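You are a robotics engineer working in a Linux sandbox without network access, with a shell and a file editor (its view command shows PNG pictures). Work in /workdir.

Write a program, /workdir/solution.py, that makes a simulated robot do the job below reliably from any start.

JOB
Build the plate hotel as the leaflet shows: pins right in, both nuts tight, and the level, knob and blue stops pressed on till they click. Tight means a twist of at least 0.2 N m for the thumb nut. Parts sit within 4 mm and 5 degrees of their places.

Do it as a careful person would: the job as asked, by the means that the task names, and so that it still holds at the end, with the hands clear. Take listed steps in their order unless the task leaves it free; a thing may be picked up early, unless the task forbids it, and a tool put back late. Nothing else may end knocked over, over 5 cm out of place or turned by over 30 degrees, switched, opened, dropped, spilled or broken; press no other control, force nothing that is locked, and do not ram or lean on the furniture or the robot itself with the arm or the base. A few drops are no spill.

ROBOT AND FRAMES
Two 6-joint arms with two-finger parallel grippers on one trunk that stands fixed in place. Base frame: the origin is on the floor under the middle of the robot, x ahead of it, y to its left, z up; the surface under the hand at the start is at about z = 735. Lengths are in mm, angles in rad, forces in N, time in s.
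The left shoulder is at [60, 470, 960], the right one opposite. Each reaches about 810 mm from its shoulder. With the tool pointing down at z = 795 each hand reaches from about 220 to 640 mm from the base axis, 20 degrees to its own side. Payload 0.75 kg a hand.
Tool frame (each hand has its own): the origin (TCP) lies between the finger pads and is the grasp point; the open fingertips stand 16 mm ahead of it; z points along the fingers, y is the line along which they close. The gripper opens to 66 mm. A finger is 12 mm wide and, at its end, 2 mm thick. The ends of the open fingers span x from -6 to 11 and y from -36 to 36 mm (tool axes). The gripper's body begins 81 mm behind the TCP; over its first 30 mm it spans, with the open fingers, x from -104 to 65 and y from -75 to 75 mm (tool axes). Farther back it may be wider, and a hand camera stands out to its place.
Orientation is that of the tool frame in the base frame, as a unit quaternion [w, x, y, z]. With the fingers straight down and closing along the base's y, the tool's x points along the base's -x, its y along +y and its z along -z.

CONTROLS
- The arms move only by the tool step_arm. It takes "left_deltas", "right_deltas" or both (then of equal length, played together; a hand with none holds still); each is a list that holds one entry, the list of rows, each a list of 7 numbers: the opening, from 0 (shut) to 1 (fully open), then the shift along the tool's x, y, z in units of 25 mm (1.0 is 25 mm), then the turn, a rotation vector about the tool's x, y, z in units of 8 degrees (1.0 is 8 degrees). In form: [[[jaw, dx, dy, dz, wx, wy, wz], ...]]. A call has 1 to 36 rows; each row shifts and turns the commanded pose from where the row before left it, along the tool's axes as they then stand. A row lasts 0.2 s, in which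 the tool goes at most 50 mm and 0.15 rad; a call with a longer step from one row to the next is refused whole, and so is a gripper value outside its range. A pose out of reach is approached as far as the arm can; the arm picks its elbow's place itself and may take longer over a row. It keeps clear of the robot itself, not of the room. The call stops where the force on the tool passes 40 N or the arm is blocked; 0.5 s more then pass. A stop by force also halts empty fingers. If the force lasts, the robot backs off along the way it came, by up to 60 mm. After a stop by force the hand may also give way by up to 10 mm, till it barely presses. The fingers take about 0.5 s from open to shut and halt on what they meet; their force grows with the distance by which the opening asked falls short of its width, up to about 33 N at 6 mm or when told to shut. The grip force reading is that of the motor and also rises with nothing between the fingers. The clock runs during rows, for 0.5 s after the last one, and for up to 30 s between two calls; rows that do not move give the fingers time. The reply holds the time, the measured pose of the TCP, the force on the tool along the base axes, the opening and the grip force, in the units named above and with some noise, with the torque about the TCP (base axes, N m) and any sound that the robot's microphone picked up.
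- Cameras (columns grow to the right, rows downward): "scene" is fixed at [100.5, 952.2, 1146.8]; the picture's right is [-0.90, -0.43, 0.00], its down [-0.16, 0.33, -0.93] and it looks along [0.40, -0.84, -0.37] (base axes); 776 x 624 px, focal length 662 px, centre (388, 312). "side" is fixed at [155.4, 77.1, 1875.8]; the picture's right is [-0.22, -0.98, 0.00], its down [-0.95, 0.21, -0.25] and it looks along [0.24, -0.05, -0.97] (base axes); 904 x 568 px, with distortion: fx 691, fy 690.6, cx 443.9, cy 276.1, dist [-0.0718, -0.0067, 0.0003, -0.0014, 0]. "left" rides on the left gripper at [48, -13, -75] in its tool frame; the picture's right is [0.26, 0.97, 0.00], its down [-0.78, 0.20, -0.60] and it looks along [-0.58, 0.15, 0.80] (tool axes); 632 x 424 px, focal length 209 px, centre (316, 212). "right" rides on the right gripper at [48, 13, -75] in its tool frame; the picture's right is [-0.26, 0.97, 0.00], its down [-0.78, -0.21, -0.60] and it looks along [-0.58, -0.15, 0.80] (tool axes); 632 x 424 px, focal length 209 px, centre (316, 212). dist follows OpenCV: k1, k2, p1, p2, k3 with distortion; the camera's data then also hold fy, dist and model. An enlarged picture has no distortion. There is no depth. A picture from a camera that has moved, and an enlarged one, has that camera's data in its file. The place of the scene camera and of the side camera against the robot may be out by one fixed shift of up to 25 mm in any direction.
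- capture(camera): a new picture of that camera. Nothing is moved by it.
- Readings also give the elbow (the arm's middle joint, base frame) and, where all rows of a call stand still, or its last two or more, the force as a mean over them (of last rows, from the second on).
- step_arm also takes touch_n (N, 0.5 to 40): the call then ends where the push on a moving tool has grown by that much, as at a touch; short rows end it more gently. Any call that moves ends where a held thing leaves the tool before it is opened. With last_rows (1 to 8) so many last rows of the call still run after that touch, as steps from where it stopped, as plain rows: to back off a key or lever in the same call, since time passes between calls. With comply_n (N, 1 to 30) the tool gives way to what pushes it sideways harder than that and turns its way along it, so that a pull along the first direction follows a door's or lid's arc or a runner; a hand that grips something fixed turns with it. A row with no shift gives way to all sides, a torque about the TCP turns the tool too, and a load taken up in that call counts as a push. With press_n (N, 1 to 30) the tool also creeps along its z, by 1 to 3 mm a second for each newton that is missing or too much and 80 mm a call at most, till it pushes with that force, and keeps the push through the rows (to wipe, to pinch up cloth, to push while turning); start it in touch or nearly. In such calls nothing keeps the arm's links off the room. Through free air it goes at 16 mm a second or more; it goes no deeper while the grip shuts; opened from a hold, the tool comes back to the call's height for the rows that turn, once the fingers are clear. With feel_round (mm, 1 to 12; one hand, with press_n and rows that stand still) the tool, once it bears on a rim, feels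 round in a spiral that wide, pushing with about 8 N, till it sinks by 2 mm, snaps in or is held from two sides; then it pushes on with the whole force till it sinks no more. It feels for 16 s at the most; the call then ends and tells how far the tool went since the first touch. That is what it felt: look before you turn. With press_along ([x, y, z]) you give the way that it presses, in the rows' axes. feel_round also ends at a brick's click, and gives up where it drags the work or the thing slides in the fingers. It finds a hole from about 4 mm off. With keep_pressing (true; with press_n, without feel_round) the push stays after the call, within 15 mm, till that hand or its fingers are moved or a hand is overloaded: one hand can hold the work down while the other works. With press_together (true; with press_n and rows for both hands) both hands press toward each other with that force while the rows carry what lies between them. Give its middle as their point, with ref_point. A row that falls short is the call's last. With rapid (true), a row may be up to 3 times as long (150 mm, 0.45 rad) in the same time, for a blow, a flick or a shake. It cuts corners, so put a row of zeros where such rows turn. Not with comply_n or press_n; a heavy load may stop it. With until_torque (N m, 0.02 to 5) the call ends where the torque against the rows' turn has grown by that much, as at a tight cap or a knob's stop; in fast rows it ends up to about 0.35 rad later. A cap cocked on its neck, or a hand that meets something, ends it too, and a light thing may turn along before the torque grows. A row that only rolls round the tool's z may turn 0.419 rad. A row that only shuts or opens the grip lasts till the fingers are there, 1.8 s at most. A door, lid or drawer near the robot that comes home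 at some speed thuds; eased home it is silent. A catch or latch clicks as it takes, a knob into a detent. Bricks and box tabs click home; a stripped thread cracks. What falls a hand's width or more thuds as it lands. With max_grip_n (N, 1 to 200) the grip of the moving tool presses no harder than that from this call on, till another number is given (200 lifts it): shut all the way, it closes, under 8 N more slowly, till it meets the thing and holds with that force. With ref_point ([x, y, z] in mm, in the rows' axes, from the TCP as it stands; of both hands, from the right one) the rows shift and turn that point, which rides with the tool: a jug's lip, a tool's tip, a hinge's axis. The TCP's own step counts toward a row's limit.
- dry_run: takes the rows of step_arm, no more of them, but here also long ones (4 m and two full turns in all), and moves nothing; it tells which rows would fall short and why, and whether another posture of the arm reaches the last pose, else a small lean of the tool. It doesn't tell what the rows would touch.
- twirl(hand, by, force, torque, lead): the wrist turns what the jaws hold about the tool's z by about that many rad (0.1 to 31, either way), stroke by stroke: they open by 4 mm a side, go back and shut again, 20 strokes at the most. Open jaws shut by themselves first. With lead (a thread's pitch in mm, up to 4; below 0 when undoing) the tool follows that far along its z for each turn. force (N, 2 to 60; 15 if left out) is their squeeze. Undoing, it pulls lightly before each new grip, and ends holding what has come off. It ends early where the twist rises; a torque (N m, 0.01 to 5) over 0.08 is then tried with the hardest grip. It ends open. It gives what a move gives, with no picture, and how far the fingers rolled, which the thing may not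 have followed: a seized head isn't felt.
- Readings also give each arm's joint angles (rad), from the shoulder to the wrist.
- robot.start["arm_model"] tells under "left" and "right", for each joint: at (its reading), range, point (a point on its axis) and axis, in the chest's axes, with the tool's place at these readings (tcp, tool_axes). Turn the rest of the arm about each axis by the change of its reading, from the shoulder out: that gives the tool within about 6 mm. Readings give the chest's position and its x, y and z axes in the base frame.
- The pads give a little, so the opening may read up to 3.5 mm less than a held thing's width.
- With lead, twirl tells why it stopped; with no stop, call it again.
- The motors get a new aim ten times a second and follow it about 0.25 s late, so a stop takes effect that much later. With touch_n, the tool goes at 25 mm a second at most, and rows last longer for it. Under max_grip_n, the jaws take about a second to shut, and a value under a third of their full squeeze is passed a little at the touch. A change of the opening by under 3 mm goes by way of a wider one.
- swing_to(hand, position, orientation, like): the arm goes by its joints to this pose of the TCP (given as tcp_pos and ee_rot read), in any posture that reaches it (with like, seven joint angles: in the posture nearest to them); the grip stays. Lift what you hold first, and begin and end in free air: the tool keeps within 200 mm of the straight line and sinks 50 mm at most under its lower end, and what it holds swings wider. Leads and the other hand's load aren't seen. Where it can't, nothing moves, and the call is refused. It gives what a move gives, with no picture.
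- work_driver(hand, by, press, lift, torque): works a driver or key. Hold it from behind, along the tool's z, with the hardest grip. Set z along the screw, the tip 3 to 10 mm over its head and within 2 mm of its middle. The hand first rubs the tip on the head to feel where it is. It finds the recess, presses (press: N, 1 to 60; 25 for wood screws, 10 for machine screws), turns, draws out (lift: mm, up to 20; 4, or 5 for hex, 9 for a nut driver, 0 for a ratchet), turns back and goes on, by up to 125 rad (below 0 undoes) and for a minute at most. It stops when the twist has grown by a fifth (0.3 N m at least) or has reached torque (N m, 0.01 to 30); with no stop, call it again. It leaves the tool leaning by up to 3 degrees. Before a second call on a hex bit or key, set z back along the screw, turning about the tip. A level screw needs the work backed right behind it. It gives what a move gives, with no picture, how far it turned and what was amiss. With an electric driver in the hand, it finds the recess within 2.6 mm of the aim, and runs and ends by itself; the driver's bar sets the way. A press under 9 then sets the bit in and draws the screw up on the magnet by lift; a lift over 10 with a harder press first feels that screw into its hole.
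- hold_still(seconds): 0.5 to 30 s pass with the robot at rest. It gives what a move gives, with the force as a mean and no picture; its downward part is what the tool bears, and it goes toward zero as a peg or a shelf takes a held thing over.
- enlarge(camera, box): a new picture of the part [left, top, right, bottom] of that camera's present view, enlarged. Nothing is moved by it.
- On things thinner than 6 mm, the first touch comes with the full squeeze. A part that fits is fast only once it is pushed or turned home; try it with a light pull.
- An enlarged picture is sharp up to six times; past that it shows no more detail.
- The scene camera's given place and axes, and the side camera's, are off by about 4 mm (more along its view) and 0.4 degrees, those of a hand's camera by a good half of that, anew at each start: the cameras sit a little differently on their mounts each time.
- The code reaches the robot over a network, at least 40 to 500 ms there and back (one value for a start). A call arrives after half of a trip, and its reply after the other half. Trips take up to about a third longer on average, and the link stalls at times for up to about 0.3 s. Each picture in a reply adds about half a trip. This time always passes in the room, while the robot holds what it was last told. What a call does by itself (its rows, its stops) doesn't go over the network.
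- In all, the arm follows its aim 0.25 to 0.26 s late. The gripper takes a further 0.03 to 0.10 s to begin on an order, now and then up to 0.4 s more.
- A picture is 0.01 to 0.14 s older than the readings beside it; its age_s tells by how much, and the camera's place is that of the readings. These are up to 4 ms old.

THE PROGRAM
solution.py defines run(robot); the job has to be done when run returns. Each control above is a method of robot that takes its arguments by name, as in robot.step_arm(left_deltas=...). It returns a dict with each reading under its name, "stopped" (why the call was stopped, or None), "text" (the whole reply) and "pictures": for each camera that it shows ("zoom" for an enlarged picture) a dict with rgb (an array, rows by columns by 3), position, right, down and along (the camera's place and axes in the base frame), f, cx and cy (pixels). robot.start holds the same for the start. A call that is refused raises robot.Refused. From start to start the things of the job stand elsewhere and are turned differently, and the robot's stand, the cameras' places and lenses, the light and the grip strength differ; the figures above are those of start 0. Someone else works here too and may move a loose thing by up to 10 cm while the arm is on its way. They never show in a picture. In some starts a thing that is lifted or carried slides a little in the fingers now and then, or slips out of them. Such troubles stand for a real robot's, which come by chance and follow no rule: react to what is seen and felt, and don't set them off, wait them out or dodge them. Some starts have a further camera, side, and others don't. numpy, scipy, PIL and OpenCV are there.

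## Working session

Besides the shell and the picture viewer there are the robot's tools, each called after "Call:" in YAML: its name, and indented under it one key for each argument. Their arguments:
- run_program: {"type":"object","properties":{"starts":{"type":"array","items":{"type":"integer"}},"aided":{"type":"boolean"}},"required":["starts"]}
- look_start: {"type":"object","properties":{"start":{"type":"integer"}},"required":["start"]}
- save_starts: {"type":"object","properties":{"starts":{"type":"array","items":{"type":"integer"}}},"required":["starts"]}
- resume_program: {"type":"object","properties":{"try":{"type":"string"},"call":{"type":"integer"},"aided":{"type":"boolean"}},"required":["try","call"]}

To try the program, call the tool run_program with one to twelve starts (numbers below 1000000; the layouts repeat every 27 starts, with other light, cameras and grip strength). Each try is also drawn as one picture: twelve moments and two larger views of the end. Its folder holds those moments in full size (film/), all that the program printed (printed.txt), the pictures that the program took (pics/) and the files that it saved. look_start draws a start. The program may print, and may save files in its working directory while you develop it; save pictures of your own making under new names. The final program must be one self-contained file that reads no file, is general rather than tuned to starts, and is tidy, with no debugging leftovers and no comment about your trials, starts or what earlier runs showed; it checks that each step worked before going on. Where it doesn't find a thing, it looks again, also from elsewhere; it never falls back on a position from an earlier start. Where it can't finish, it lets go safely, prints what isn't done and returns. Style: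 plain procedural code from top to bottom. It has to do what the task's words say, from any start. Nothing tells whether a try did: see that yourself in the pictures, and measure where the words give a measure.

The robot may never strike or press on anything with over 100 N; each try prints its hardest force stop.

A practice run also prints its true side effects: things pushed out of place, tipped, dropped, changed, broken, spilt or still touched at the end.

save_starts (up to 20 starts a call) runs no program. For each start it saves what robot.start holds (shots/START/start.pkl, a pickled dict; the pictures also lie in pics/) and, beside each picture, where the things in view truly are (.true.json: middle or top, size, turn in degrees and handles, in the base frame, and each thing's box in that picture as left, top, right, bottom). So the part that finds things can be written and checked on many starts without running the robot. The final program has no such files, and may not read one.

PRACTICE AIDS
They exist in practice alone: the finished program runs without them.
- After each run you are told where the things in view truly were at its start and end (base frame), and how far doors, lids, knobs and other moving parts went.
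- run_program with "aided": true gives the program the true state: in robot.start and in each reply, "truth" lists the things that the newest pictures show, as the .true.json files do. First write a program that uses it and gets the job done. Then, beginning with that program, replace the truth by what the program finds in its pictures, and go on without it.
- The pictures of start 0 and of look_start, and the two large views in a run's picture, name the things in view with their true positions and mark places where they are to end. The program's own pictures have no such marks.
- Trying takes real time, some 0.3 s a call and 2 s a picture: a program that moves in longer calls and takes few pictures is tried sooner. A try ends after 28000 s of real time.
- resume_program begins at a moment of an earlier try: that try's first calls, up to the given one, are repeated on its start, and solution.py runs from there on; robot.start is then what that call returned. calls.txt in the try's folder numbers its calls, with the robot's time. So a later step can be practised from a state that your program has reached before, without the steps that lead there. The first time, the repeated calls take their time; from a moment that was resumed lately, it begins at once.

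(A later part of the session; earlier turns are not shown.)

View /workdir/v/a.png

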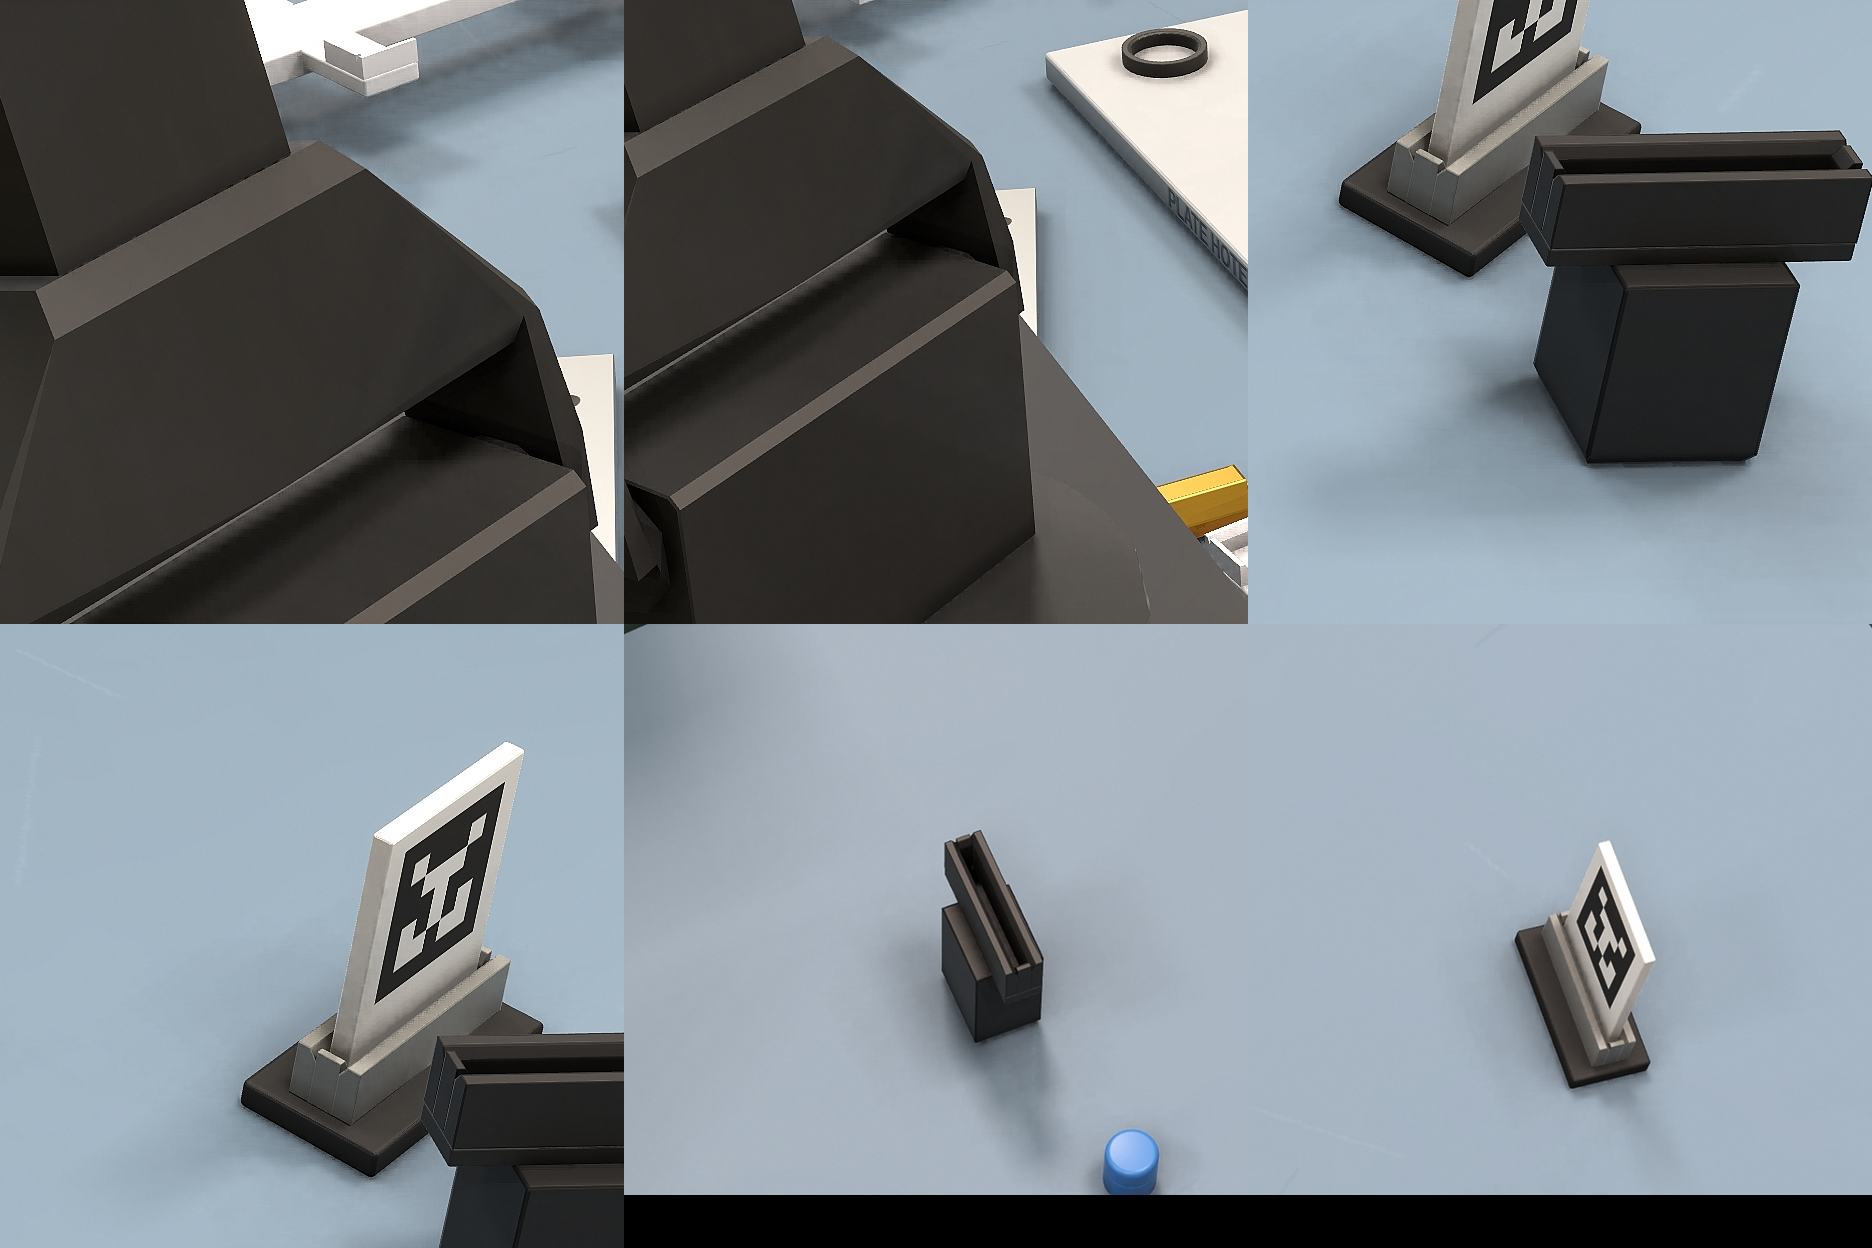

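View /workdir/v/b.png

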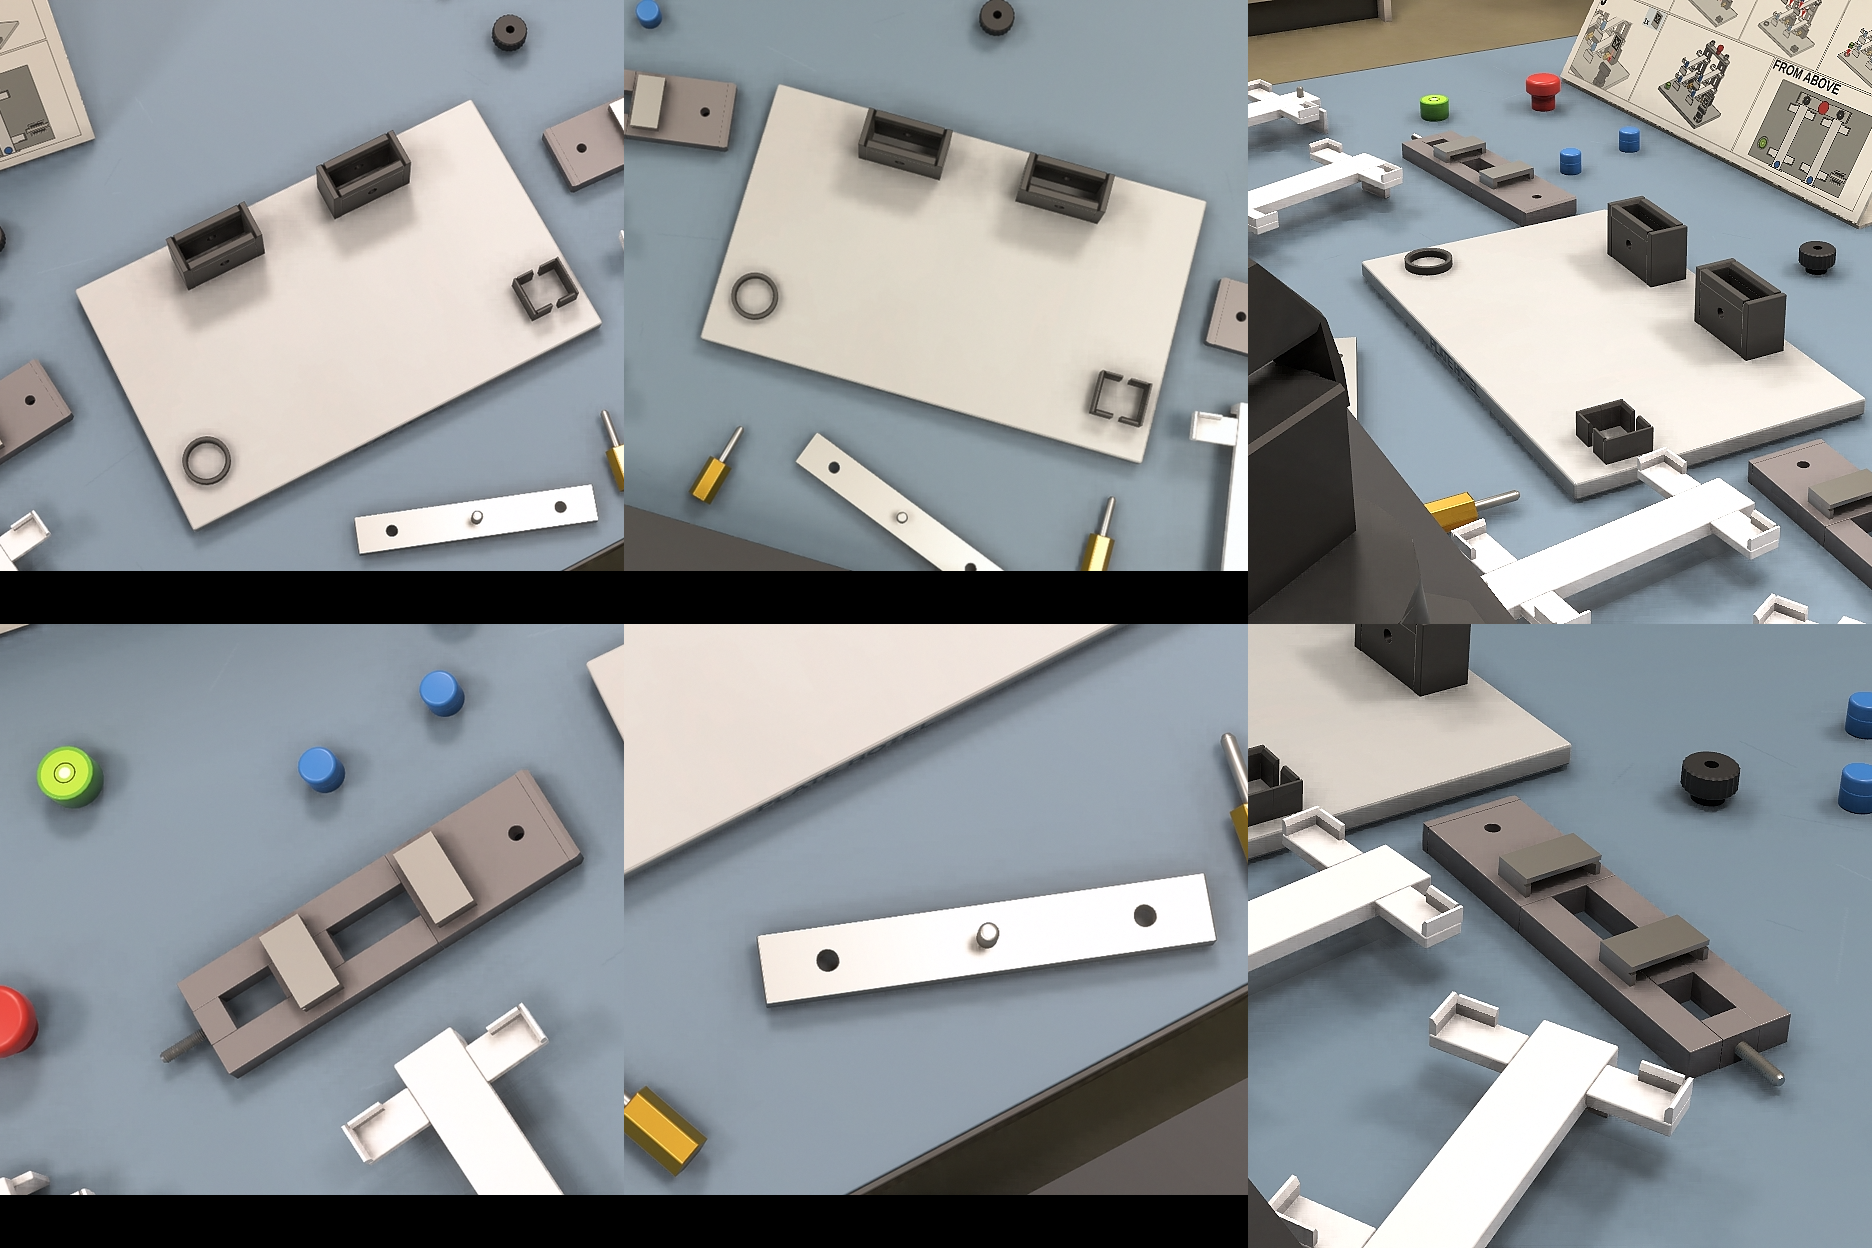

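```bash
mkdir -p /workdir/src /workdir/dev; cd /workdir; cat > dev/kin0.py <<'E'
import numpy as np, pickle, time
from scipy.spatial.transform import Rotation
SIGN={'left':-1.,'right':1.}
def rot(v): return Rotation.from_rotvec(v).as_matrix()
def Rz(a): c,s=np.cos(a),np.sin(a); return np.array([[c,-s,0],[s,c,0],[0,0,1.]])
def Ry(a): c,s=np.cos(a),np.sin(a); return np.array([[c,0,s],[0,1,0],[-s,0,c]])
def Rx(a): c,s=np.cos(a),np.sin(a); return np.array([[1,0,0],[0,c,-s],[0,s,c]])
def pose(R=np.eye(3),p=(0,0,0)):
    T=np.eye(4);T[:3,:3]=R;T[:3,3]=p;return T
L1,L2,L3,BEND=305.94,300.,199.7,0.1974
def sh(h): return np.array([60,-470*SIGN[h],960.])
def fk(h,q):
    s=SIGN[h];A=Rz(s*q[0]);a=q[1]+BEND;b=q[1]+q[2]
    w=sh(h)+A@[L1*np.sin(a)+L2*np.sin(b),0,L1*np.cos(a)+L2*np.cos(b)]
    R=A@Ry(b)@Rz(s*q[3])@Ry(q[4])@Rz(s*q[5])
    return pose(R,w+L3*R[:,2])
def ik(h,T,flip=False):
    s=SIGN[h];w=T[:3,3]-L3*T[:3,2]-sh(h)
    hd=np.arctan2(w[1],w[0]);r=np.hypot(w[0],w[1]);d=np.linalg.norm(w)
    c=(d*d-L1*L1-L2*L2)/(2*L1*L2)
    if abs(c)>1: return None
    e=np.arccos(c);a=np.arctan2(r,w[2])-np.arctan2(L2*np.sin(e),L1+L2*c)
    M=(Rz(hd)@Ry(a+e)).T@T[:3,:3]
    k=-1 if flip else 1
    return np.array([s*hd,a-BEND,e+BEND,s*np.arctan2(k*M[1,2],k*M[0,2]),k*np.arccos(np.clip(M[2,2],-1,1)),s*np.arctan2(k*M[2,1],-k*M[2,0])])
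def jac(h,q):
    T=fk(h,q);J=np.zeros((6,6))
    for j in range(6):
        d=np.zeros(6);d[j]=1e-5;U=fk(h,q+d)
        J[:3,j]=(U[:3,3]-T[:3,3])/1e-5;J[3:,j]=Rotation.from_matrix(U[:3,:3]@T[:3,:3].T).as_rotvec()/1e-5
    return J
def Tof(r,h):
    q=r[h+'_ee_rot'];return pose(Rotation.from_quat([q[1],q[2],q[3],q[0]]).as_matrix(),r[h+'_tcp_pos'])
def qof(r,h): return np.array(r[h+'_joint angles'])[[0,1,3,4,5,6]]
def row(A,B,jaw):
    D=np.linalg.inv(A)@B
    return [jaw,*(D[:3,3]/25),*(Rotation.from_matrix(D[:3,:3]).as_rotvec()/np.radians(8))]
def quat(T):
    q=Rotation.from_matrix(T[:3,:3]).as_quat();return [q[3],q[0],q[1],q[2]]
class Arm:
    def __init__(s,robot,h): s.r=robot;s.h=h;s.jaw=1;s.log=[]
    def swing(s,q):
        T=fk(s.h,q);r=s.r.swing_to(hand=s.h,position=T[:3,3].tolist(),orientation=quat(T),like=np.insert(q,2,0).tolist());s.qc=np.array(q);return s.rec(r)
    def rec(s,r):
        s.last=r;s.log.append((s.qc.copy(),{k:v for k,v in r.items() if k not in('pictures',)}));return r
    def play(s,qs,**kw):
        for i in range(0,len(qs),36):
            rows=[]
            for q in qs[i:i+36]:
                rows.append(row(fk(s.h,s.qc),fk(s.h,q),s.jaw));s.qc=np.array(q)
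            r=s.rec(s.r.step_arm(**{s.h+'_deltas':[np.array(rows).tolist()]},**kw))
            if r['stopped']: print('stopped',r['stopped'])
        return r
    def to(s,q,still=0,**kw):
        n=1
        while True:
            qs=[s.qc+(q-s.qc)*k/n for k in range(n+1)]
            rows=np.array([row(fk(s.h,a),fk(s.h,b),1) for a,b in zip(qs,qs[1:])])
            if np.linalg.norm(rows[:,1:4],axis=1).max()<1.6 and np.linalg.norm(rows[:,4:],axis=1).max()<1.0: break
            n+=1
        return s.play(qs[1:]+[q]*still,**kw)
def aim(cam_target,dist,tilt,azim,roll=0):
    """tool pose pointing down, leaning by tilt toward azim"""
    R=Rz(azim)@Ry(np.pi-tilt)@Rz(roll)
    return pose(R,np.array(cam_target)-dist*R[:,2])
E
cat dev/kin0.py > solution.py; cat >> solution.py <<'E'
def run(robot):
    out={}
    for h in ('left','right'):
        a=Arm(robot,h);s=-SIGN[h]
        q0=ik(h,aim([420,s*250,950],0,0.3,-s*0.3))
        a.swing(q0)
        for j in range(6):
            amp=[0.05,0.05,0.05,0.08,0.08,0.08][j]
            for k in [1,0.6,0.3,0,-0.3,-0.6,-1,-0.5,0]:
                q=q0.copy();q[j]+=amp*k
                a.to(q,still=3)
        out[h]=a.log
    pickle.dump(out,open('log.pkl','wb'))
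E
```

```text
(no output)
```

Call:
run_program:
  starts: [3,4,5,6]

```text
start 3: the program ran to its end; ended at 152 s after 110 calls; force stops 0; side effects: none; picture: runs/006_start3/film.png
truly, at the start (base frame, mm): hotel foot middle [455.0, -30.0, 762.0], turned -90.0 degrees; slotted upright middle [485.0, 281.0, 747.0], turned 6.0 degrees; locking pin middle [278.0, 101.0, 743.0], turned -68.0 degrees; plate nest middle [334.0, 262.0, 755.0], turned -82.0 degrees; plate nest middle [365.0, 478.0, 755.0], turned 88.0 degrees; slotted upright middle [478.0, -333.0, 747.0], turned 178.0 degrees; locking pin middle [270.0, -159.0, 743.0], turned -100.0 degrees; plate nest middle [324.0, -268.0, 755.0], turned -100.0 degrees; plate nest middle [344.0, -476.0, 755.0], turned -36.0 degrees; tie bar middle [272.0, -45.0, 746.0], turned -109.0 degrees; target post middle [743.0, -216.0, 764.0], turned -5.0 degrees; camera target middle [568.0, -467.0, 771.0], turned -13.0 degrees; thumb nut middle [621.0, 176.0, 744.0], turned -64.0 degrees; plate stop middle [574.0, 201.0, 744.0], turned -4.0 degrees; plate stop middle [565.0, 267.0, 744.0], turned -21.0 degrees; thumb nut middle [590.0, -247.0, 744.0], turned 53.0 degrees
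truly, at the end (base frame, mm): hotel foot middle [455.0, -30.0, 762.0], turned -90.0 degrees; slotted upright middle [485.0, 281.0, 747.0], turned 6.0 degrees; locking pin middle [278.0, 101.0, 743.0], turned -68.0 degrees; plate nest middle [334.0, 262.0, 755.0], turned -82.0 degrees; plate nest middle [365.0, 478.0, 755.0], turned 88.0 degrees; slotted upright middle [478.0, -333.0, 747.0], turned 178.0 degrees; locking pin middle [270.0, -159.0, 743.0], turned -100.0 degrees; plate nest middle [324.0, -268.0, 755.0], turned -100.0 degrees; plate nest middle [344.0, -476.0, 755.0], turned -36.0 degrees; tie bar middle [272.0, -45.0, 746.0], turned -109.0 degrees; target post middle [743.0, -216.0, 764.0], turned -5.0 degrees; camera target middle [568.0, -467.0, 771.0], turned -13.0 degrees; thumb nut middle [621.0, 176.0, 744.0], turned -64.0 degrees; plate stop middle [574.0, 201.0, 744.0], turned -4.0 degrees; plate stop middle [565.0, 267.0, 744.0], turned -21.0 degrees; thumb nut middle [590.0, -247.0, 744.0], turned 53.0 degrees

start 4: the program ran to its end; ended at 183 s after 110 calls; force stops 0; side effects: none; picture: runs/006_start4/film.png
truly, at the start (base frame, mm): hotel foot middle [455.0, -30.0, 762.0], turned -90.0 degrees; slotted upright middle [481.0, 298.0, 747.0], turned -10.0 degrees; locking pin middle [305.0, 153.0, 743.0], turned -110.0 degrees; plate nest middle [324.0, 245.0, 755.0], turned -97.0 degrees; plate nest middle [325.0, 445.0, 755.0], turned -62.0 degrees; slotted upright middle [485.0, -339.0, 747.0], turned 180.0 degrees; locking pin middle [292.0, -170.0, 743.0], turned -80.0 degrees; plate nest middle [338.0, -276.0, 755.0], turned -99.0 degrees; plate nest middle [343.0, -453.0, 755.0], turned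 77.0 degrees; tie bar middle [270.0, -44.0, 746.0], turned -71.0 degrees; target post middle [649.0, -155.0, 764.0], turned 139.0 degrees; camera target middle [669.0, -485.0, 771.0], turned -30.0 degrees; thumb nut middle [605.0, 167.0, 744.0], turned -45.0 degrees; plate stop middle [550.0, 256.0, 744.0], turned -95.0 degrees; plate stop middle [560.0, 206.0, 744.0], turned 173.0 degrees; thumb nut middle [680.0, -249.0, 744.0], turned 10.0 degrees
truly, at the end (base frame, mm): hotel foot middle [455.0, -30.0, 762.0], turned -90.0 degrees; slotted upright middle [481.0, 298.0, 747.0], turned -10.0 degrees; locking pin middle [305.0, 153.0, 743.0], turned -110.0 degrees; plate nest middle [324.0, 245.0, 755.0], turned -97.0 degrees; plate nest middle [325.0, 445.0, 755.0], turned -62.0 degrees; slotted upright middle [485.0, -339.0, 747.0], turned 180.0 degrees; locking pin middle [292.0, -170.0, 743.0], turned -80.0 degrees; plate nest middle [338.0, -276.0, 755.0], turned -99.0 degrees; plate nest middle [343.0, -453.0, 755.0], turned 77.0 degrees; tie bar middle [270.0, -44.0, 746.0], turned -71.0 degrees; target post middle [649.0, -155.0, 764.0], turned 139.0 degrees; camera target middle [669.0, -485.0, 771.0], turned -30.0 degrees; thumb nut middle [605.0, 167.0, 744.0], turned -45.0 degrees; plate stop middle [550.0, 256.0, 744.0], turned -95.0 degrees; plate stop middle [560.0, 206.0, 744.0], turned 173.0 degrees; thumb nut middle [680.0, -249.0, 744.0], turned 10.0 degrees

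start 5: the program ran to its end; ended at 174 s after 110 calls; force stops 0; side effects: none; picture: runs/006_start5/film.png
truly, at the start (base frame, mm): hotel foot middle [455.0, -30.0, 762.0], turned -90.0 degrees; slotted upright middle [496.0, 264.0, 747.0], turned 4.0 degrees; locking pin middle [296.0, 148.0, 743.0], turned -91.0 degrees; plate nest middle [322.0, 246.0, 755.0], turned 75.0 degrees; plate nest middle [320.0, 443.0, 755.0], turned 5.0 degrees; slotted upright middle [492.0, -323.0, 747.0], turned -180.0 degrees; locking pin middle [303.0, -189.0, 743.0], turned -81.0 degrees; plate nest middle [334.0, -305.0, 755.0], turned -114.0 degrees; plate nest middle [332.0, -505.0, 755.0], turned -77.0 degrees; tie bar middle [268.0, -45.0, 746.0], turned -97.0 degrees; target post middle [485.0, -537.0, 764.0], turned -66.0 degrees; camera target middle [572.0, -422.0, 771.0], turned -4.0 degrees; thumb nut middle [617.0, 118.0, 744.0], turned -43.0 degrees; plate stop middle [570.0, 168.0, 744.0], turned -2.0 degrees; plate stop middle [586.0, 302.0, 744.0], turned -94.0 degrees; thumb nut middle [550.0, -269.0, 744.0], turned -145.0 degrees
truly, at the end (base frame, mm): hotel foot middle [455.0, -30.0, 762.0], turned -90.0 degrees; slotted upright middle [496.0, 264.0, 747.0], turned 4.0 degrees; locking pin middle [296.0, 148.0, 743.0], turned -91.0 degrees; plate nest middle [322.0, 246.0, 755.0], turned 75.0 degrees; plate nest middle [320.0, 443.0, 755.0], turned 5.0 degrees; slotted upright middle [492.0, -323.0, 747.0], turned -180.0 degrees; locking pin middle [303.0, -189.0, 743.0], turned -81.0 degrees; plate nest middle [334.0, -305.0, 755.0], turned -114.0 degrees; plate nest middle [332.0, -505.0, 755.0], turned -77.0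 degrees; tie bar middle [268.0, -45.0, 746.0], turned -97.0 degrees; target post middle [485.0, -537.0, 764.0], turned -66.0 degrees; camera target middle [572.0, -422.0, 771.0], turned -4.0 degrees; thumb nut middle [617.0, 118.0, 744.0], turned -43.0 degrees; plate stop middle [570.0, 168.0, 744.0], turned -2.0 degrees; plate stop middle [586.0, 302.0, 744.0], turned -94.0 degrees; thumb nut middle [550.0, -269.0, 744.0], turned -145.0 degrees

start 6: the program ran to its end; ended at 153 s after 110 calls; force stops 0; side effects: none; picture: runs/006_start6/film.png
truly, at the start (base frame, mm): hotel foot middle [405.0, 20.0, 762.0], turned -90.0 degrees; slotted upright middle [445.0, 347.0, 747.0], turned -6.0 degrees; locking pin middle [252.0, 143.0, 743.0], turned -85.0 degrees; plate nest middle [306.0, 257.0, 755.0], turned -95.0 degrees; plate nest middle [276.0, 403.0, 755.0], turned 93.0 degrees; slotted upright middle [463.0, -281.0, 747.0], turned -177.0 degrees; locking pin middle [253.0, -146.0, 743.0], turned -90.0 degrees; plate nest middle [306.0, -223.0, 755.0], turned -88.0 degrees; plate nest middle [255.0, -404.0, 755.0], turned -4.0 degrees; tie bar middle [220.0, 12.0, 746.0], turned 106.0 degrees; target post middle [561.0, -517.0, 764.0], turned 87.0 degrees; camera target middle [594.0, -431.0, 771.0], turned -37.0 degrees; thumb nut middle [545.0, 196.0, 744.0], turned -82.0 degrees; plate stop middle [526.0, 252.0, 744.0], turned -103.0 degrees; plate stop middle [529.0, 327.0, 744.0], turned -173.0 degrees; thumb nut middle [612.0, -80.0, 744.0], turned -40.0 degrees
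truly, at the end (base frame, mm): hotel foot middle [405.0, 20.0, 762.0], turned -90.0 degrees; slotted upright middle [445.0, 347.0, 747.0], turned -6.0 degrees; locking pin middle [252.0, 143.0, 743.0], turned -85.0 degrees; plate nest middle [306.0, 257.0, 755.0], turned -95.0 degrees; plate nest middle [276.0, 403.0, 755.0], turned 93.0 degrees; slotted upright middle [463.0, -281.0, 747.0], turned -177.0 degrees; locking pin middle [253.0, -146.0, 743.0], turned -90.0 degrees; plate nest middle [306.0, -223.0, 755.0], turned -88.0 degrees; plate nest middle [255.0, -404.0, 755.0], turned -4.0 degrees; tie bar middle [220.0, 12.0, 746.0], turned 106.0 degrees; target post middle [561.0, -517.0, 764.0], turned 87.0 degrees; camera target middle [594.0, -431.0, 771.0], turned -37.0 degrees; thumb nut middle [545.0, 196.0, 744.0], turned -82.0 degrees; plate stop middle [526.0, 252.0, 744.0], turned -103.0 degrees; plate stop middle [529.0, 327.0, 744.0], turned -173.0 degrees; thumb nut middle [612.0, -80.0, 744.0], turned -40.0 degrees
```

```bash
cd /workdir; ls runs; cat > /tmp/a.py <<'E'
import sys,glob; sys.path.insert(0,'dev')
from kin0 import *
np.set_printoptions(precision=1,suppress=True,linewidth=200)
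for f in sorted(glob.glob('runs/006_*/log.pkl')):
    o=pickle.load(open(f,'rb'))
    for h in o:
        L=o[h][1:]
        print(f,h)
        for j in range(6):
            e=[];t=[]
            for qc,r in L[j*9:j*9+9]:
                q=ik(h,Tof(r,h));J=jac(h,q)
                tau=J.T@np.r_[np.array(r[h+'_force'])/1000,r[h+'_moment']]
                e.append((qc-q)[j]*1000);t.append(tau[j])
            e=np.array(e);t=np.array(t)
            print('  ',j,e,'K',np.round(np.polyfit(e/1000,t,1),2).tolist())
        print((q-qof(r,h))*1000)
E
python3 /tmp/a.py
```

```text
001_start0
004_start3
005_start2
005_start3
006_start3
006_start4
006_start5
006_start6
runs/006_start3/log.pkl left
   0 [ 3.1 -1.  -4.9 -2.5 -2.3 -1.4 -4.1  2.9  4.2] K [-5.13, 0.1]
   1 [ -2.5 -22.8 -27.1 -27.2 -22.9 -25.  -22.    2.7  -1.5] K [-35.42, -0.43]
   2 [ -6.7 -10.4 -14.5 -16.2 -14.7 -13.3 -16.2  -1.6  -2. ] K [-140.54, -1.02]
   3 [ 0.8 -0.4 -5.2  0.7 -4.5 -8.8 -6.1  6.3 -0.2] K [-11.18, -0.02]
   4 [-0.4 -2.9  1.5 -6.6 -2.7 -8.1 -5.7  1.9 -1.5] K [-40.87, 0.02]
   5 [-3.4 -1.8 -3.7 -5.9  0.6  0.2 -3.8 -5.5  5.5] K [-3.32, -0.0]
[ 0.1 -2.5  2.4 -0.8 -1.8  4.5]
runs/006_start3/log.pkl right
   0 [ 1.5  0.2 -1.1 -1.9 -5.   0.4 -5.   3.9 -1.1] K [-2.2, -0.02]
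   1 [ -4.8 -25.5 -27.2 -27.  -26.7 -28.8 -24.4  -2.6  -0.6] K [-35.57, -0.51]
   2 [  2.2 -16.1 -12.6 -16.3 -14.4 -15.2 -10.5  -4.9  -5.6] K [-124.4, -0.66]
   3 [ 8.3 -1.8 -6.9 -8.1 -9.9  2.1 -6.1  0.   9.2] K [-13.7, 0.01]
   4 [-0.2 -5.3 -3.4 -0.4 -0.8 -4.1 -5.1  2.5  1.9] K [-37.98, -0.03]
   5 [ 11.4  -8.3   0.9 -11.7  -7.9   2.   -9.5  11.6   5.8] K [-2.52, -0.0]
[-0.1 -2.5  3.5  1.2 -2.2  2.2]
runs/006_start4/log.pkl left
   0 [-3.3 -3.5 -0.1 -1.2 -3.6 -2.7 -3.9 -0.9 -0.9] K [59.1, 0.17]
   1 [ -6.9 -24.6 -25.  -24.9 -27.1 -23.8 -25.4  -2.6  -5.8] K [-35.99, -0.5]
   2 [  1.  -13.2 -15.3 -13.6 -13.8 -14.6 -13.8  -3.8  -1.7] K [-151.95, -0.91]
   3 [ 7.  -0.   2.1 -4.6 -4.1 -3.3 -8.1  6.6  0.9] K [-4.68, 0.02]
   4 [ 9.2 -7.9 -4.6  0.  -0.8 -6.4 -7.4  8.1 -0.6] K [-27.68, 0.08]
   5 [ 5.6 -1.5 -7.9 -7.6 -2.5 -3.7  0.8  8.1  5.6] K [0.69, -0.0]
[-0.4 -1.7  2.4  1.3  0.1  0.4]
runs/006_start4/log.pkl right
   0 [ 7.2  0.3 -0.9  3.2  1.8 -0.7  2.   2.3  5.2] K [17.63, 0.0]
   1 [ -3.3 -23.  -28.6 -28.6 -25.9 -28.1 -28.2  -5.5  -2.2] K [-28.23, -0.09]
   2 [ -6.  -18.  -19.8 -15.3 -18.3 -18.7 -17.2  -0.6  -3.9] K [-136.34, -1.19]
   3 [-1.1 -1.3 -1.1 -7.1  0.6 -3.8 -4.2  5.2 -0.9] K [-16.97, 0.0]
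   4 [  0.7   1.7  -4.3  -4.8  -7.1  -3.6 -10.1   2.   -3. ] K [-24.1, 0.03]
   5 [ 5.1  0.4 -1.6 -6.3 -2.6 -1.3  1.1  4.5  7.6] K [2.43, -0.0]
[ 0.8 -1.9  2.2 -1.3 -2.7  0.4]
runs/006_start5/log.pkl left
   0 [ 1.5  1.7  1.4 -2.6 -2.7 -0.2  2.8  0.3  3.6] K [52.83, 0.06]
   1 [ -1.6 -20.8 -24.4 -27.7 -25.3 -25.2 -23.5   1.9   0.6] K [-36.29, -0.39]
   2 [ -0.6  -9.4 -12.7 -10.8  -9.9  -9.9 -13.9  -7.    0.1] K [-123.68, -0.45]
   3 [ 2.5 -1.9 -4.  -7.1 -7.8 -2.7  1.5  0.3  9. ] K [-5.4, -0.01]
   4 [ 3.6 -5.4 -4.2 -5.6 -4.3 -0.5 -5.5  2.5  8. ] K [-23.08, -0.11]
   5 [ 5.3 -2.5  1.8 -3.8 -0.7 -6.1 -8.5  1.2  1. ] K [0.06, 0.0]
[-1.  -2.4  4.  -0.5 -4.5  1.9]
runs/006_start5/log.pkl right
   0 [ 3.   0.4 -0.6 -1.6 -1.6 -0.9 -1.7 -2.   4.2] K [-18.67, 0.09]
   1 [ -1.6 -21.8 -24.6 -26.2 -26.6 -26.  -27.5  -1.7  -3.7] K [-38.57, -0.54]
   2 [ -3.6 -19.9 -14.5 -17.7 -14.4 -13.  -18.9   0.3   2.8] K [-117.47, -0.56]
   3 [  6.1   1.5  -2.4  -5.8  -5.3 -11.2  -2.    4.9  -1.9] K [-6.13, -0.04]
   4 [ 1.  -2.6 -7.1 -4.8 -2.  -2.2 -8.1 -2.6  5.3] K [-45.15, -0.13]
   5 [-6.8  3.3 -1.   2.3  4.9 -2.2  4.7  0.8 -0.9] K [-3.39, -0.02]
[ 1.1 -2.3  3.1 -2.2 -2.4  3.9]
runs/006_start6/log.pkl left
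   0 [-2.4 -2.3 -4.2 -2.3 -3.9 -3.2 -4.3  4.1  4.5] K [16.33, 0.09]
   1 [ -5.2 -25.3 -24.2 -26.6 -24.2 -25.2 -19.7  -2.9  -2.9] K [-24.64, -0.17]
   2 [  2.5 -13.6 -15.5 -15.4 -13.2 -17.7 -16.3  -0.2  -2.9] K [-129.54, -0.68]
   3 [ 1.1 -1.1 -2.5 -2.7  3.8 -4.5 -9.5  9.1 -4.1] K [-11.96, -0.02]
   4 [-0.8 -6.4 -6.7 -7.7 -8.9 -6.7 -7.4 -1.3 -3.1] K [-3.89, 0.14]
   5 [-2.8  4.5 -5.4  1.8 -8.4 -5.7 -5.2 -2.   6. ] K [-0.3, -0.01]
[-0.  -1.   3.2 -1.2 -2.   2. ]
runs/006_start6/log.pkl right
   0 [-2.   0.8 -2.8  1.1 -0.6 -1.3 -4.3  0.3 -0.2] K [46.17, 0.06]
   1 [  1.8 -17.6 -27.2 -26.8 -27.8 -29.4 -26.   -4.3  -4.8] K [-45.18, -0.38]
   2 [ -0.6 -13.7  -9.2  -8.9 -17.  -18.4 -14.5   2.2  -7.2] K [-105.46, -0.51]
   3 [-0.3 -3.4 -1.  -8.4 -2.1 -6.6 -3.6  4.   6.2] K [-12.45, -0.01]
   4 [  2.1  -7.9  -2.8 -10.9  -6.1  -6.6 -12.   -2.1   0.2] K [-29.76, -0.12]
   5 [  2.7   4.8 -10.5   1.2  -3.9  -4.7  -5.5  -3.5   0.7] K [-3.74, 0.01]
[-0.7 -0.4  0.9 -0.9  0.6  0.3]
```

```bash
cd /workdir; ls -l --time-style=full-iso runs/006*/solution.py runs/006*/log.pkl | cut -c30-; cat > /tmp/a.py <<'E'
import sys,glob; sys.path.insert(0,'dev')
import kin0
from kin0 import *
from scipy.optimize import least_squares
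np.set_printoptions(precision=1,suppress=True,linewidth=200)
D=[]
for f in sorted(glob.glob('runs/006_*/log.pkl')):
    o=pickle.load(open(f,'rb'))
    for h in o: D+=[(h,qc,r) for qc,r in o[h]]
S=[]
for f in glob.glob('shots/*/start.pkl'):
    d=pickle.load(open(f,'rb'))
    for h in('left','right'):
        m=d['arm_model'][h];P=np.array(m['point']);q=np.array(m['at'])
        u=P[3]-P[1];v=P[5]-P[3];w=np.array(m['tcp'])-P[5]
        S.append([np.linalg.norm(u),np.linalg.norm(v),np.linalg.norm(w),np.arccos(u[2]/np.linalg.norm(u))-q[1],np.arccos(v[2]/np.linalg.norm(v))-q[1]-q[3]])
print(np.mean(S,0).tolist(),np.std(S,0).tolist())
E=np.array([ik(h,Tof(r,h))-qof(r,h) for h,qc,r in D])*1000
print(E.mean(0),E.std(0))
E=np.array([Tof(r,h)[:3,3]-fk(h,qof(r,h))[:3,3] for h,qc,r in D if h=='left'])
print(E.mean(0),E.std(0))
o=pickle.load(open('runs/006_start3/log.pkl','rb'))
for qc,r in o['left'][:28]:
    print((qc-qof(r,'left'))*1000,(qc-ik('left',Tof(r,'left')))*1000, r['left_force'],r['left_moment'])
E
python3 /tmp/a.py
```

```text
83 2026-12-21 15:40:23.883422971 +0000 runs/006_start3/log.pkl
26 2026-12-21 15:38:01.199937733 +0000 runs/006_start3/solution.py
73 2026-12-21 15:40:47.927837783 +0000 runs/006_start4/log.pkl
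26 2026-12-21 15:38:03.420281489 +0000 runs/006_start4/solution.py
90 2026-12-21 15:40:43.584251497 +0000 runs/006_start5/log.pkl
26 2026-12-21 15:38:01.652197960 +0000 runs/006_start5/solution.py
46 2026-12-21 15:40:26.559423063 +0000 runs/006_start6/log.pkl
26 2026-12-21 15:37:59.192938515 +0000 runs/006_start6/solution.py
[305.85448624501953, 299.9952895202185, 199.7433273148775, 0.19596124304939427, -4.9069936315998e-06] [0.03139634814150995, 0.04182763697252725, 0.03975271658050742, 0.00010620444457029364, 0.00017551972169732057]
[ 0.1 -1.4  2.1 -0.5 -1.3  1.2] [0.8 0.8 1.  1.3 1.3 1.6]
[-0.3  0.3 -0. ] [0.3 0.3 0.3]
[ -1.7 -28.4   0.8  -4.4  -7.3  -6. ] [ -2.2 -26.1  -0.9  -2.1  -4.8  -8.3] [2.6, -3.0, 0.3] [0.01, 0.08, 0.01]
[  3.3 -22.4  -3.2  -6.4  -3.3   4. ] [  3.1 -21.9  -5.3  -5.5  -2.5   3.8] [3.6, -2.7, -0.5] [0.11, 0.11, -0.01]
[ -1.7 -24.4  -3.2  -6.4  -3.3   4. ] [ -1.  -23.5  -2.9  -5.8  -3.6   3.7] [2.9, -2.5, 0.3] [0.1, 0.06, -0.03]
[ -3.7 -24.4  -1.2  -2.4  -5.3   1. ] [ -4.9 -21.7  -4.4  -1.4  -3.6  -1.8] [1.1, -0.4, -1.5] [-0.11, -0.09, -0.01]
[ -3.7 -24.4  -1.2  -2.4  -5.3   4. ] [ -2.5 -22.6  -3.5  -2.4  -3.5   1.9] [4.1, -2.7, -0.3] [0.09, 0.11, -0.01]
[ -2.7 -24.4  -1.2  -4.4  -5.3   4. ] [ -2.3 -24.3  -1.9  -2.8  -3.8   2.7] [2.3, -2.3, -0.3] [0.05, 0.1, 0.0]
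[ -1.7 -24.4  -1.2  -4.4  -3.3   6. ] [ -1.4 -22.8  -3.6  -4.4  -0.8   5.3] [2.9, -2.2, -0.4] [0.1, 0.11, -0.01]
[ -4.7 -24.4   0.8  -4.4  -7.3   4. ] [ -4.1 -22.9  -2.3  -3.5  -5.1   1.8] [1.6, -1.0, -1.1] [-0.08, -0.07, -0.02]
[  3.3 -22.4  -1.2  -4.4  -5.3   4. ] [  2.9 -21.3  -3.4  -3.   -5.6   1.9] [2.4, -2.0, 0.0] [0.07, 0.09, -0.02]
[  5.3 -22.4  -3.2  -6.4  -5.3   4. ] [  4.2 -20.4  -5.4  -3.3  -3.7   0.8] [2.2, -0.8, -0.2] [0.13, 0.09, 0.01]
[ 3.3 -4.4 -3.2 -2.4 -1.3  1. ] [ 3.2 -2.5 -4.6  0.4 -0.6 -2.2] [1.2, 0.1, 1.5] [0.05, 0.08, 0.03]
[  3.3 -24.4  -3.2  -2.4  -1.3   3. ] [  3.9 -22.8  -4.7  -1.2  -1.7   1.7] [0.8, 0.0, -1.1] [-0.14, -0.07, 0.0]
[  3.3 -28.4  -4.2  -2.4  -3.3   1. ] [  2.2 -27.1  -6.8  -0.8  -1.5  -1.9] [2.9, -1.3, -1.0] [-0.02, 0.1, 0.05]
[  3.3 -28.4  -4.2  -4.4  -7.3   4. ] [  3.  -27.2  -5.3  -3.4  -6.    3.4] [3.1, -1.7, -1.3] [0.05, 0.08, 0.01]
[  3.3 -25.4  -4.2  -2.4  -3.3   1. ] [  2.8 -22.9  -7.5  -1.   -1.6  -1.2] [3.0, -1.9, -0.4] [0.01, 0.1, 0.0]
[  3.3 -26.4  -4.2  -2.4  -5.3   6. ] [  3.4 -25.   -6.4  -3.7  -3.4   5.8] [1.8, -1.7, -2.2] [-0.08, -0.12, -0.01]
[  2.3 -24.4  -6.2  -1.4  -3.3   3. ] [  2.5 -22.   -7.9  -0.2  -1.9   0.2] [2.9, -1.5, -0.9] [-0.03, 0.03, 0.03]
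[ 2.3 -0.4 -8.2  0.6  1.7 -1. ] [  1.3   2.7 -10.5   3.3   4.7  -4.9] [0.2, -0.3, 2.3] [0.01, 0.11, 0.0]
[ 2.3 -3.4 -6.2  2.6 -1.3 -3. ] [ 2.1 -1.5 -9.1 -0.1 -0.1 -0.2] [-1.4, 0.5, -0.9] [-0.03, -0.13, -0.03]
[ 2.3 -3.4 -5.2 -4.4 -1.3  1. ] [ 0.8 -1.6 -6.7 -2.3 -0.4 -3.3] [1.1, -0.1, 2.3] [0.09, 0.03, 0.01]
[ 2.3 -5.4 -7.2 -2.4 -7.3 -1. ] [  1.2  -3.4 -10.4  -3.2  -5.7  -1.2] [-3.0, 3.1, -1.0] [-0.11, -0.06, 0.04]
[  2.3  -5.4 -12.2  -4.4  -7.3   8. ] [  1.9  -3.8 -14.5  -5.8  -4.1   7.4] [-2.9, 1.6, -0.3] [0.05, 0.1, 0.02]
[  2.3  -5.4 -13.2  -1.4  -5.3   4. ] [  1.9  -4.6 -16.2  -1.9  -4.8   6.3] [-1.7, 2.2, -0.4] [0.0, 0.04, 0.02]
[  0.3  -7.4 -11.2  -1.4  -7.3   4. ] [  0.5  -3.9 -14.7   0.3  -5.2   2.8] [-1.6, 1.4, 0.0] [0.07, 0.08, -0.01]
[  0.3  -7.4 -10.2  -1.4  -8.3   4. ] [  1.5  -4.8 -13.3  -3.   -6.    6.5] [-2.4, 1.4, -1.2] [0.01, 0.0, -0.02]
[  0.3  -7.4 -14.2  -2.4  -7.3   4. ] [  0.1  -5.6 -16.2  -1.3  -7.1   1.3] [-1.5, 1.0, -0.8] [0.05, 0.13, 0.0]
[ 0.3 -7.4 -0.2 -1.4 -3.3  3. ] [ 1.1 -6.4 -1.6 -2.2 -2.4  1.7] [0.3, -0.1, 1.4] [-0.04, -0.11, 0.0]
[ 0.3 -7.4  0.8 -2.4 -3.3  3. ] [ 0.9 -5.6 -2.  -2.5 -1.9  2.3] [1.2, -1.2, 1.0] [0.04, 0.04, -0.04]
```

```bash
cd /workdir; sed -i 's/^L1,L2,L3,BEND=.*/L1,L2,L3,BEND=305.85,300.,199.75,0.19596/' dev/kin0.py; cat > /tmp/a.py <<'E'
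import pickle,numpy as np,cv2
o=pickle.load(open('runs/005_start3/z.pkl','rb'))
p=o[0][3];im=p['rgb'];H=cv2.cvtColor(im,cv2.COLOR_RGB2HSV)
for nm,m in [('red',((H[...,0]<6)|(H[...,0]>174))&(H[...,1]>150)),('green',(H[...,0]>30)&(H[...,0]<50)&(H[...,1]>130)),('blue',(H[...,0]>100)&(H[...,0]<115)&(H[...,1]>130))]:
    n,l,st,c=cv2.connectedComponentsWithStats(m.astype(np.uint8))
    for i in range(1,n):
        if st[i,4]<30: continue
        d=p['along']+p['right']*(c[i,0]-p['cx'])/p['f']+p['down']*(c[i,1]-p['cy'])/p['f']
        print(nm,st[i,4],(p['position']+d*(750-p['position'][2])/d[2]).round())
E
python3 /tmp/a.py
```

```text
red 34 [  523. -1113.   750.]
red 41 [ 510. -987.  750.]
red 44 [ 510. -943.  750.]
red 40 [ 510. -900.  750.]
red 43 [ 511. -855.  750.]
red 48 [ 268. -941.  750.]
red 48 [ 268. -897.  750.]
red 49 [ 267. -853.  750.]
red 34 [856. 423. 750.]
red 217 [503. 426. 750.]
green 123 [595. 357. 750.]
blue 53 [552. 190. 750.]
blue 63 [544. 253. 750.]
```

```bash
cd /workdir; cat dev/kin0.py > solution.py; cat >> solution.py <<'E'
LO=np.array([-3.05,-1.8,0.1,-3.0,-1.8,-3.0]);HI=np.array([3.05,1.2,3.05,3.0,2.15,3.0])
def shot(robot,h,X,half):
    p=robot.capture(camera=h)['pictures'][h]
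    d=np.array(X)-p['position'];z=d@p['along']
    u=p['cx']+p['f']*(d@p['right'])/z;v=p['cy']+p['f']*(d@p['down'])/z
    hh=max(36,(half+22)*p['f']/z);w=hh*1.49
    box=[int(max(0,u-w)),int(max(0,v-hh)),int(min(632,u+w)),int(min(424,v+hh))]
    return p,robot.enlarge(camera=h,box=box)['pictures']['zoom']
def run(robot):
    jobs={'left':[('pin',[278,101,743],30),('nest',[334,262,755],70),('nest2',[365,478,755],70),('upright',[485,281,747],80),('upr_top',[478,350,747],35),('knob',[525,438,750],20),('level',[617,369,745],20),('stop',[565,267,744],15),('ring',[385,105,752],25),('socket',[530,30,775],35)],
      'right':[('pin',[270,-159,743],30),('bar',[272,-45,746],70),('tongue',[400,-280,750],35),('psocket',[385,-173,757],25),('socket',[530,-90,775],35),('nut',[590,-247,744],20),('target',[568,-467,770],35),('post',[743,-216,764],35)]}
    out=[]
    for h in jobs:
        a=Arm(robot,h);s=-SIGN[h]
        home=ik(h,aim([330,s*330,1000],0,0.0,-s*0.3))
        a.swing(home)
        for name,X,half in jobs[h]:
            X=np.array(X,float);rad=np.arctan2(X[1]-sh(h)[1],X[0]-60)
            for tilt,az in [(0.15,0),(0.75,0),(0.75,-1.2),(0.75,1.2)]:
                T=aim(X,95,tilt,rad+az);T[:3,3]-=T[:3,0]*12
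                qs=[q for q in (ik(h,T),ik(h,T,True)) if q is not None and (q>LO).all() and (q<HI).all()]
                if not qs or abs(qs[0][3])>2.2: print('skip',name,tilt,az);continue
                q=qs[0]
                zs=[fk(h,a.qc+(q-a.qc)*t)[2,3] for t in np.linspace(0,1,20)]
                mid=(a.qc+q)/2;mid[1]-=0.15
                a.play([a.qc]) if False else None
                a.to(mid);r=a.to(q,still=2)
                if r['stopped']: continue
                out.append((name,h,qof(r,h),*shot(robot,h,X,half)))
        a.to(home)
    pickle.dump(out,open('z.pkl','wb'))
E
```

```text
(no output)
```

Call:
run_program:
  starts: [3]

```text
start 3: the program crashed; ended at 250 s after 227 calls; force stops 0; side effects: none; picture: runs/007_start3/film.png
truly, at the start (base frame, mm): hotel foot middle [455.0, -30.0, 762.0], turned -90.0 degrees; slotted upright middle [485.0, 281.0, 747.0], turned 6.0 degrees; locking pin middle [278.0, 101.0, 743.0], turned -68.0 degrees; plate nest middle [334.0, 262.0, 755.0], turned -82.0 degrees; plate nest middle [365.0, 478.0, 755.0], turned 88.0 degrees; slotted upright middle [478.0, -333.0, 747.0], turned 178.0 degrees; locking pin middle [270.0, -159.0, 743.0], turned -100.0 degrees; plate nest middle [324.0, -268.0, 755.0], turned -100.0 degrees; plate nest middle [344.0, -476.0, 755.0], turned -36.0 degrees; tie bar middle [272.0, -45.0, 746.0], turned -109.0 degrees; target post middle [743.0, -216.0, 764.0], turned -5.0 degrees; camera target middle [568.0, -467.0, 771.0], turned -13.0 degrees; thumb nut middle [621.0, 176.0, 744.0], turned -64.0 degrees; plate stop middle [574.0, 201.0, 744.0], turned -4.0 degrees; plate stop middle [565.0, 267.0, 744.0], turned -21.0 degrees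; thumb nut middle [590.0, -247.0, 744.0], turned 53.0 degrees
truly, at the end (base frame, mm): hotel foot middle [455.0, -30.0, 762.0], turned -90.0 degrees; slotted upright middle [485.0, 281.0, 747.0], turned 6.0 degrees; locking pin middle [278.0, 101.0, 743.0], turned -68.0 degrees; plate nest middle [334.0, 262.0, 755.0], turned -82.0 degrees; plate nest middle [365.0, 478.0, 755.0], turned 88.0 degrees; slotted upright middle [478.0, -333.0, 747.0], turned 178.0 degrees; locking pin middle [270.0, -159.0, 743.0], turned -100.0 degrees; plate nest middle [324.0, -268.0, 755.0], turned -100.0 degrees; plate nest middle [344.0, -476.0, 755.0], turned -36.0 degrees; tie bar middle [272.0, -45.0, 746.0], turned -109.0 degrees; target post middle [743.0, -216.0, 764.0], turned -5.0 degrees; camera target middle [568.0, -467.0, 771.0], turned -13.0 degrees; thumb nut middle [621.0, 176.0, 744.0], turned -64.0 degrees; plate stop middle [574.0, 201.0, 744.0], turned -4.0 degrees; plate stop middle [565.0, 267.0, 744.0], turned -21.0 degrees; thumb nut middle [590.0, -247.0, 744.0], turned 53.0 degrees
skip socket 0.15 0
skip socket 0.75 -1.2
skip socket 0.75 1.2
Traceback (most recent call last):
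  File "solution.py", line 94, in run
    out.append((name,h,qof(r,h),*shot(robot,h,X,half)))
                                 ~~~~^^^^^^^^^^^^^^^^
  File "solution.py", line 73, in shot
    return p,robot.enlarge(camera=h,box=box)['pictures']['zoom']
             ~~~~~~~~~~~~~^^^^^^^^^^^^^^^^^^
Refused: 627 is not a number from 0 to 424
```

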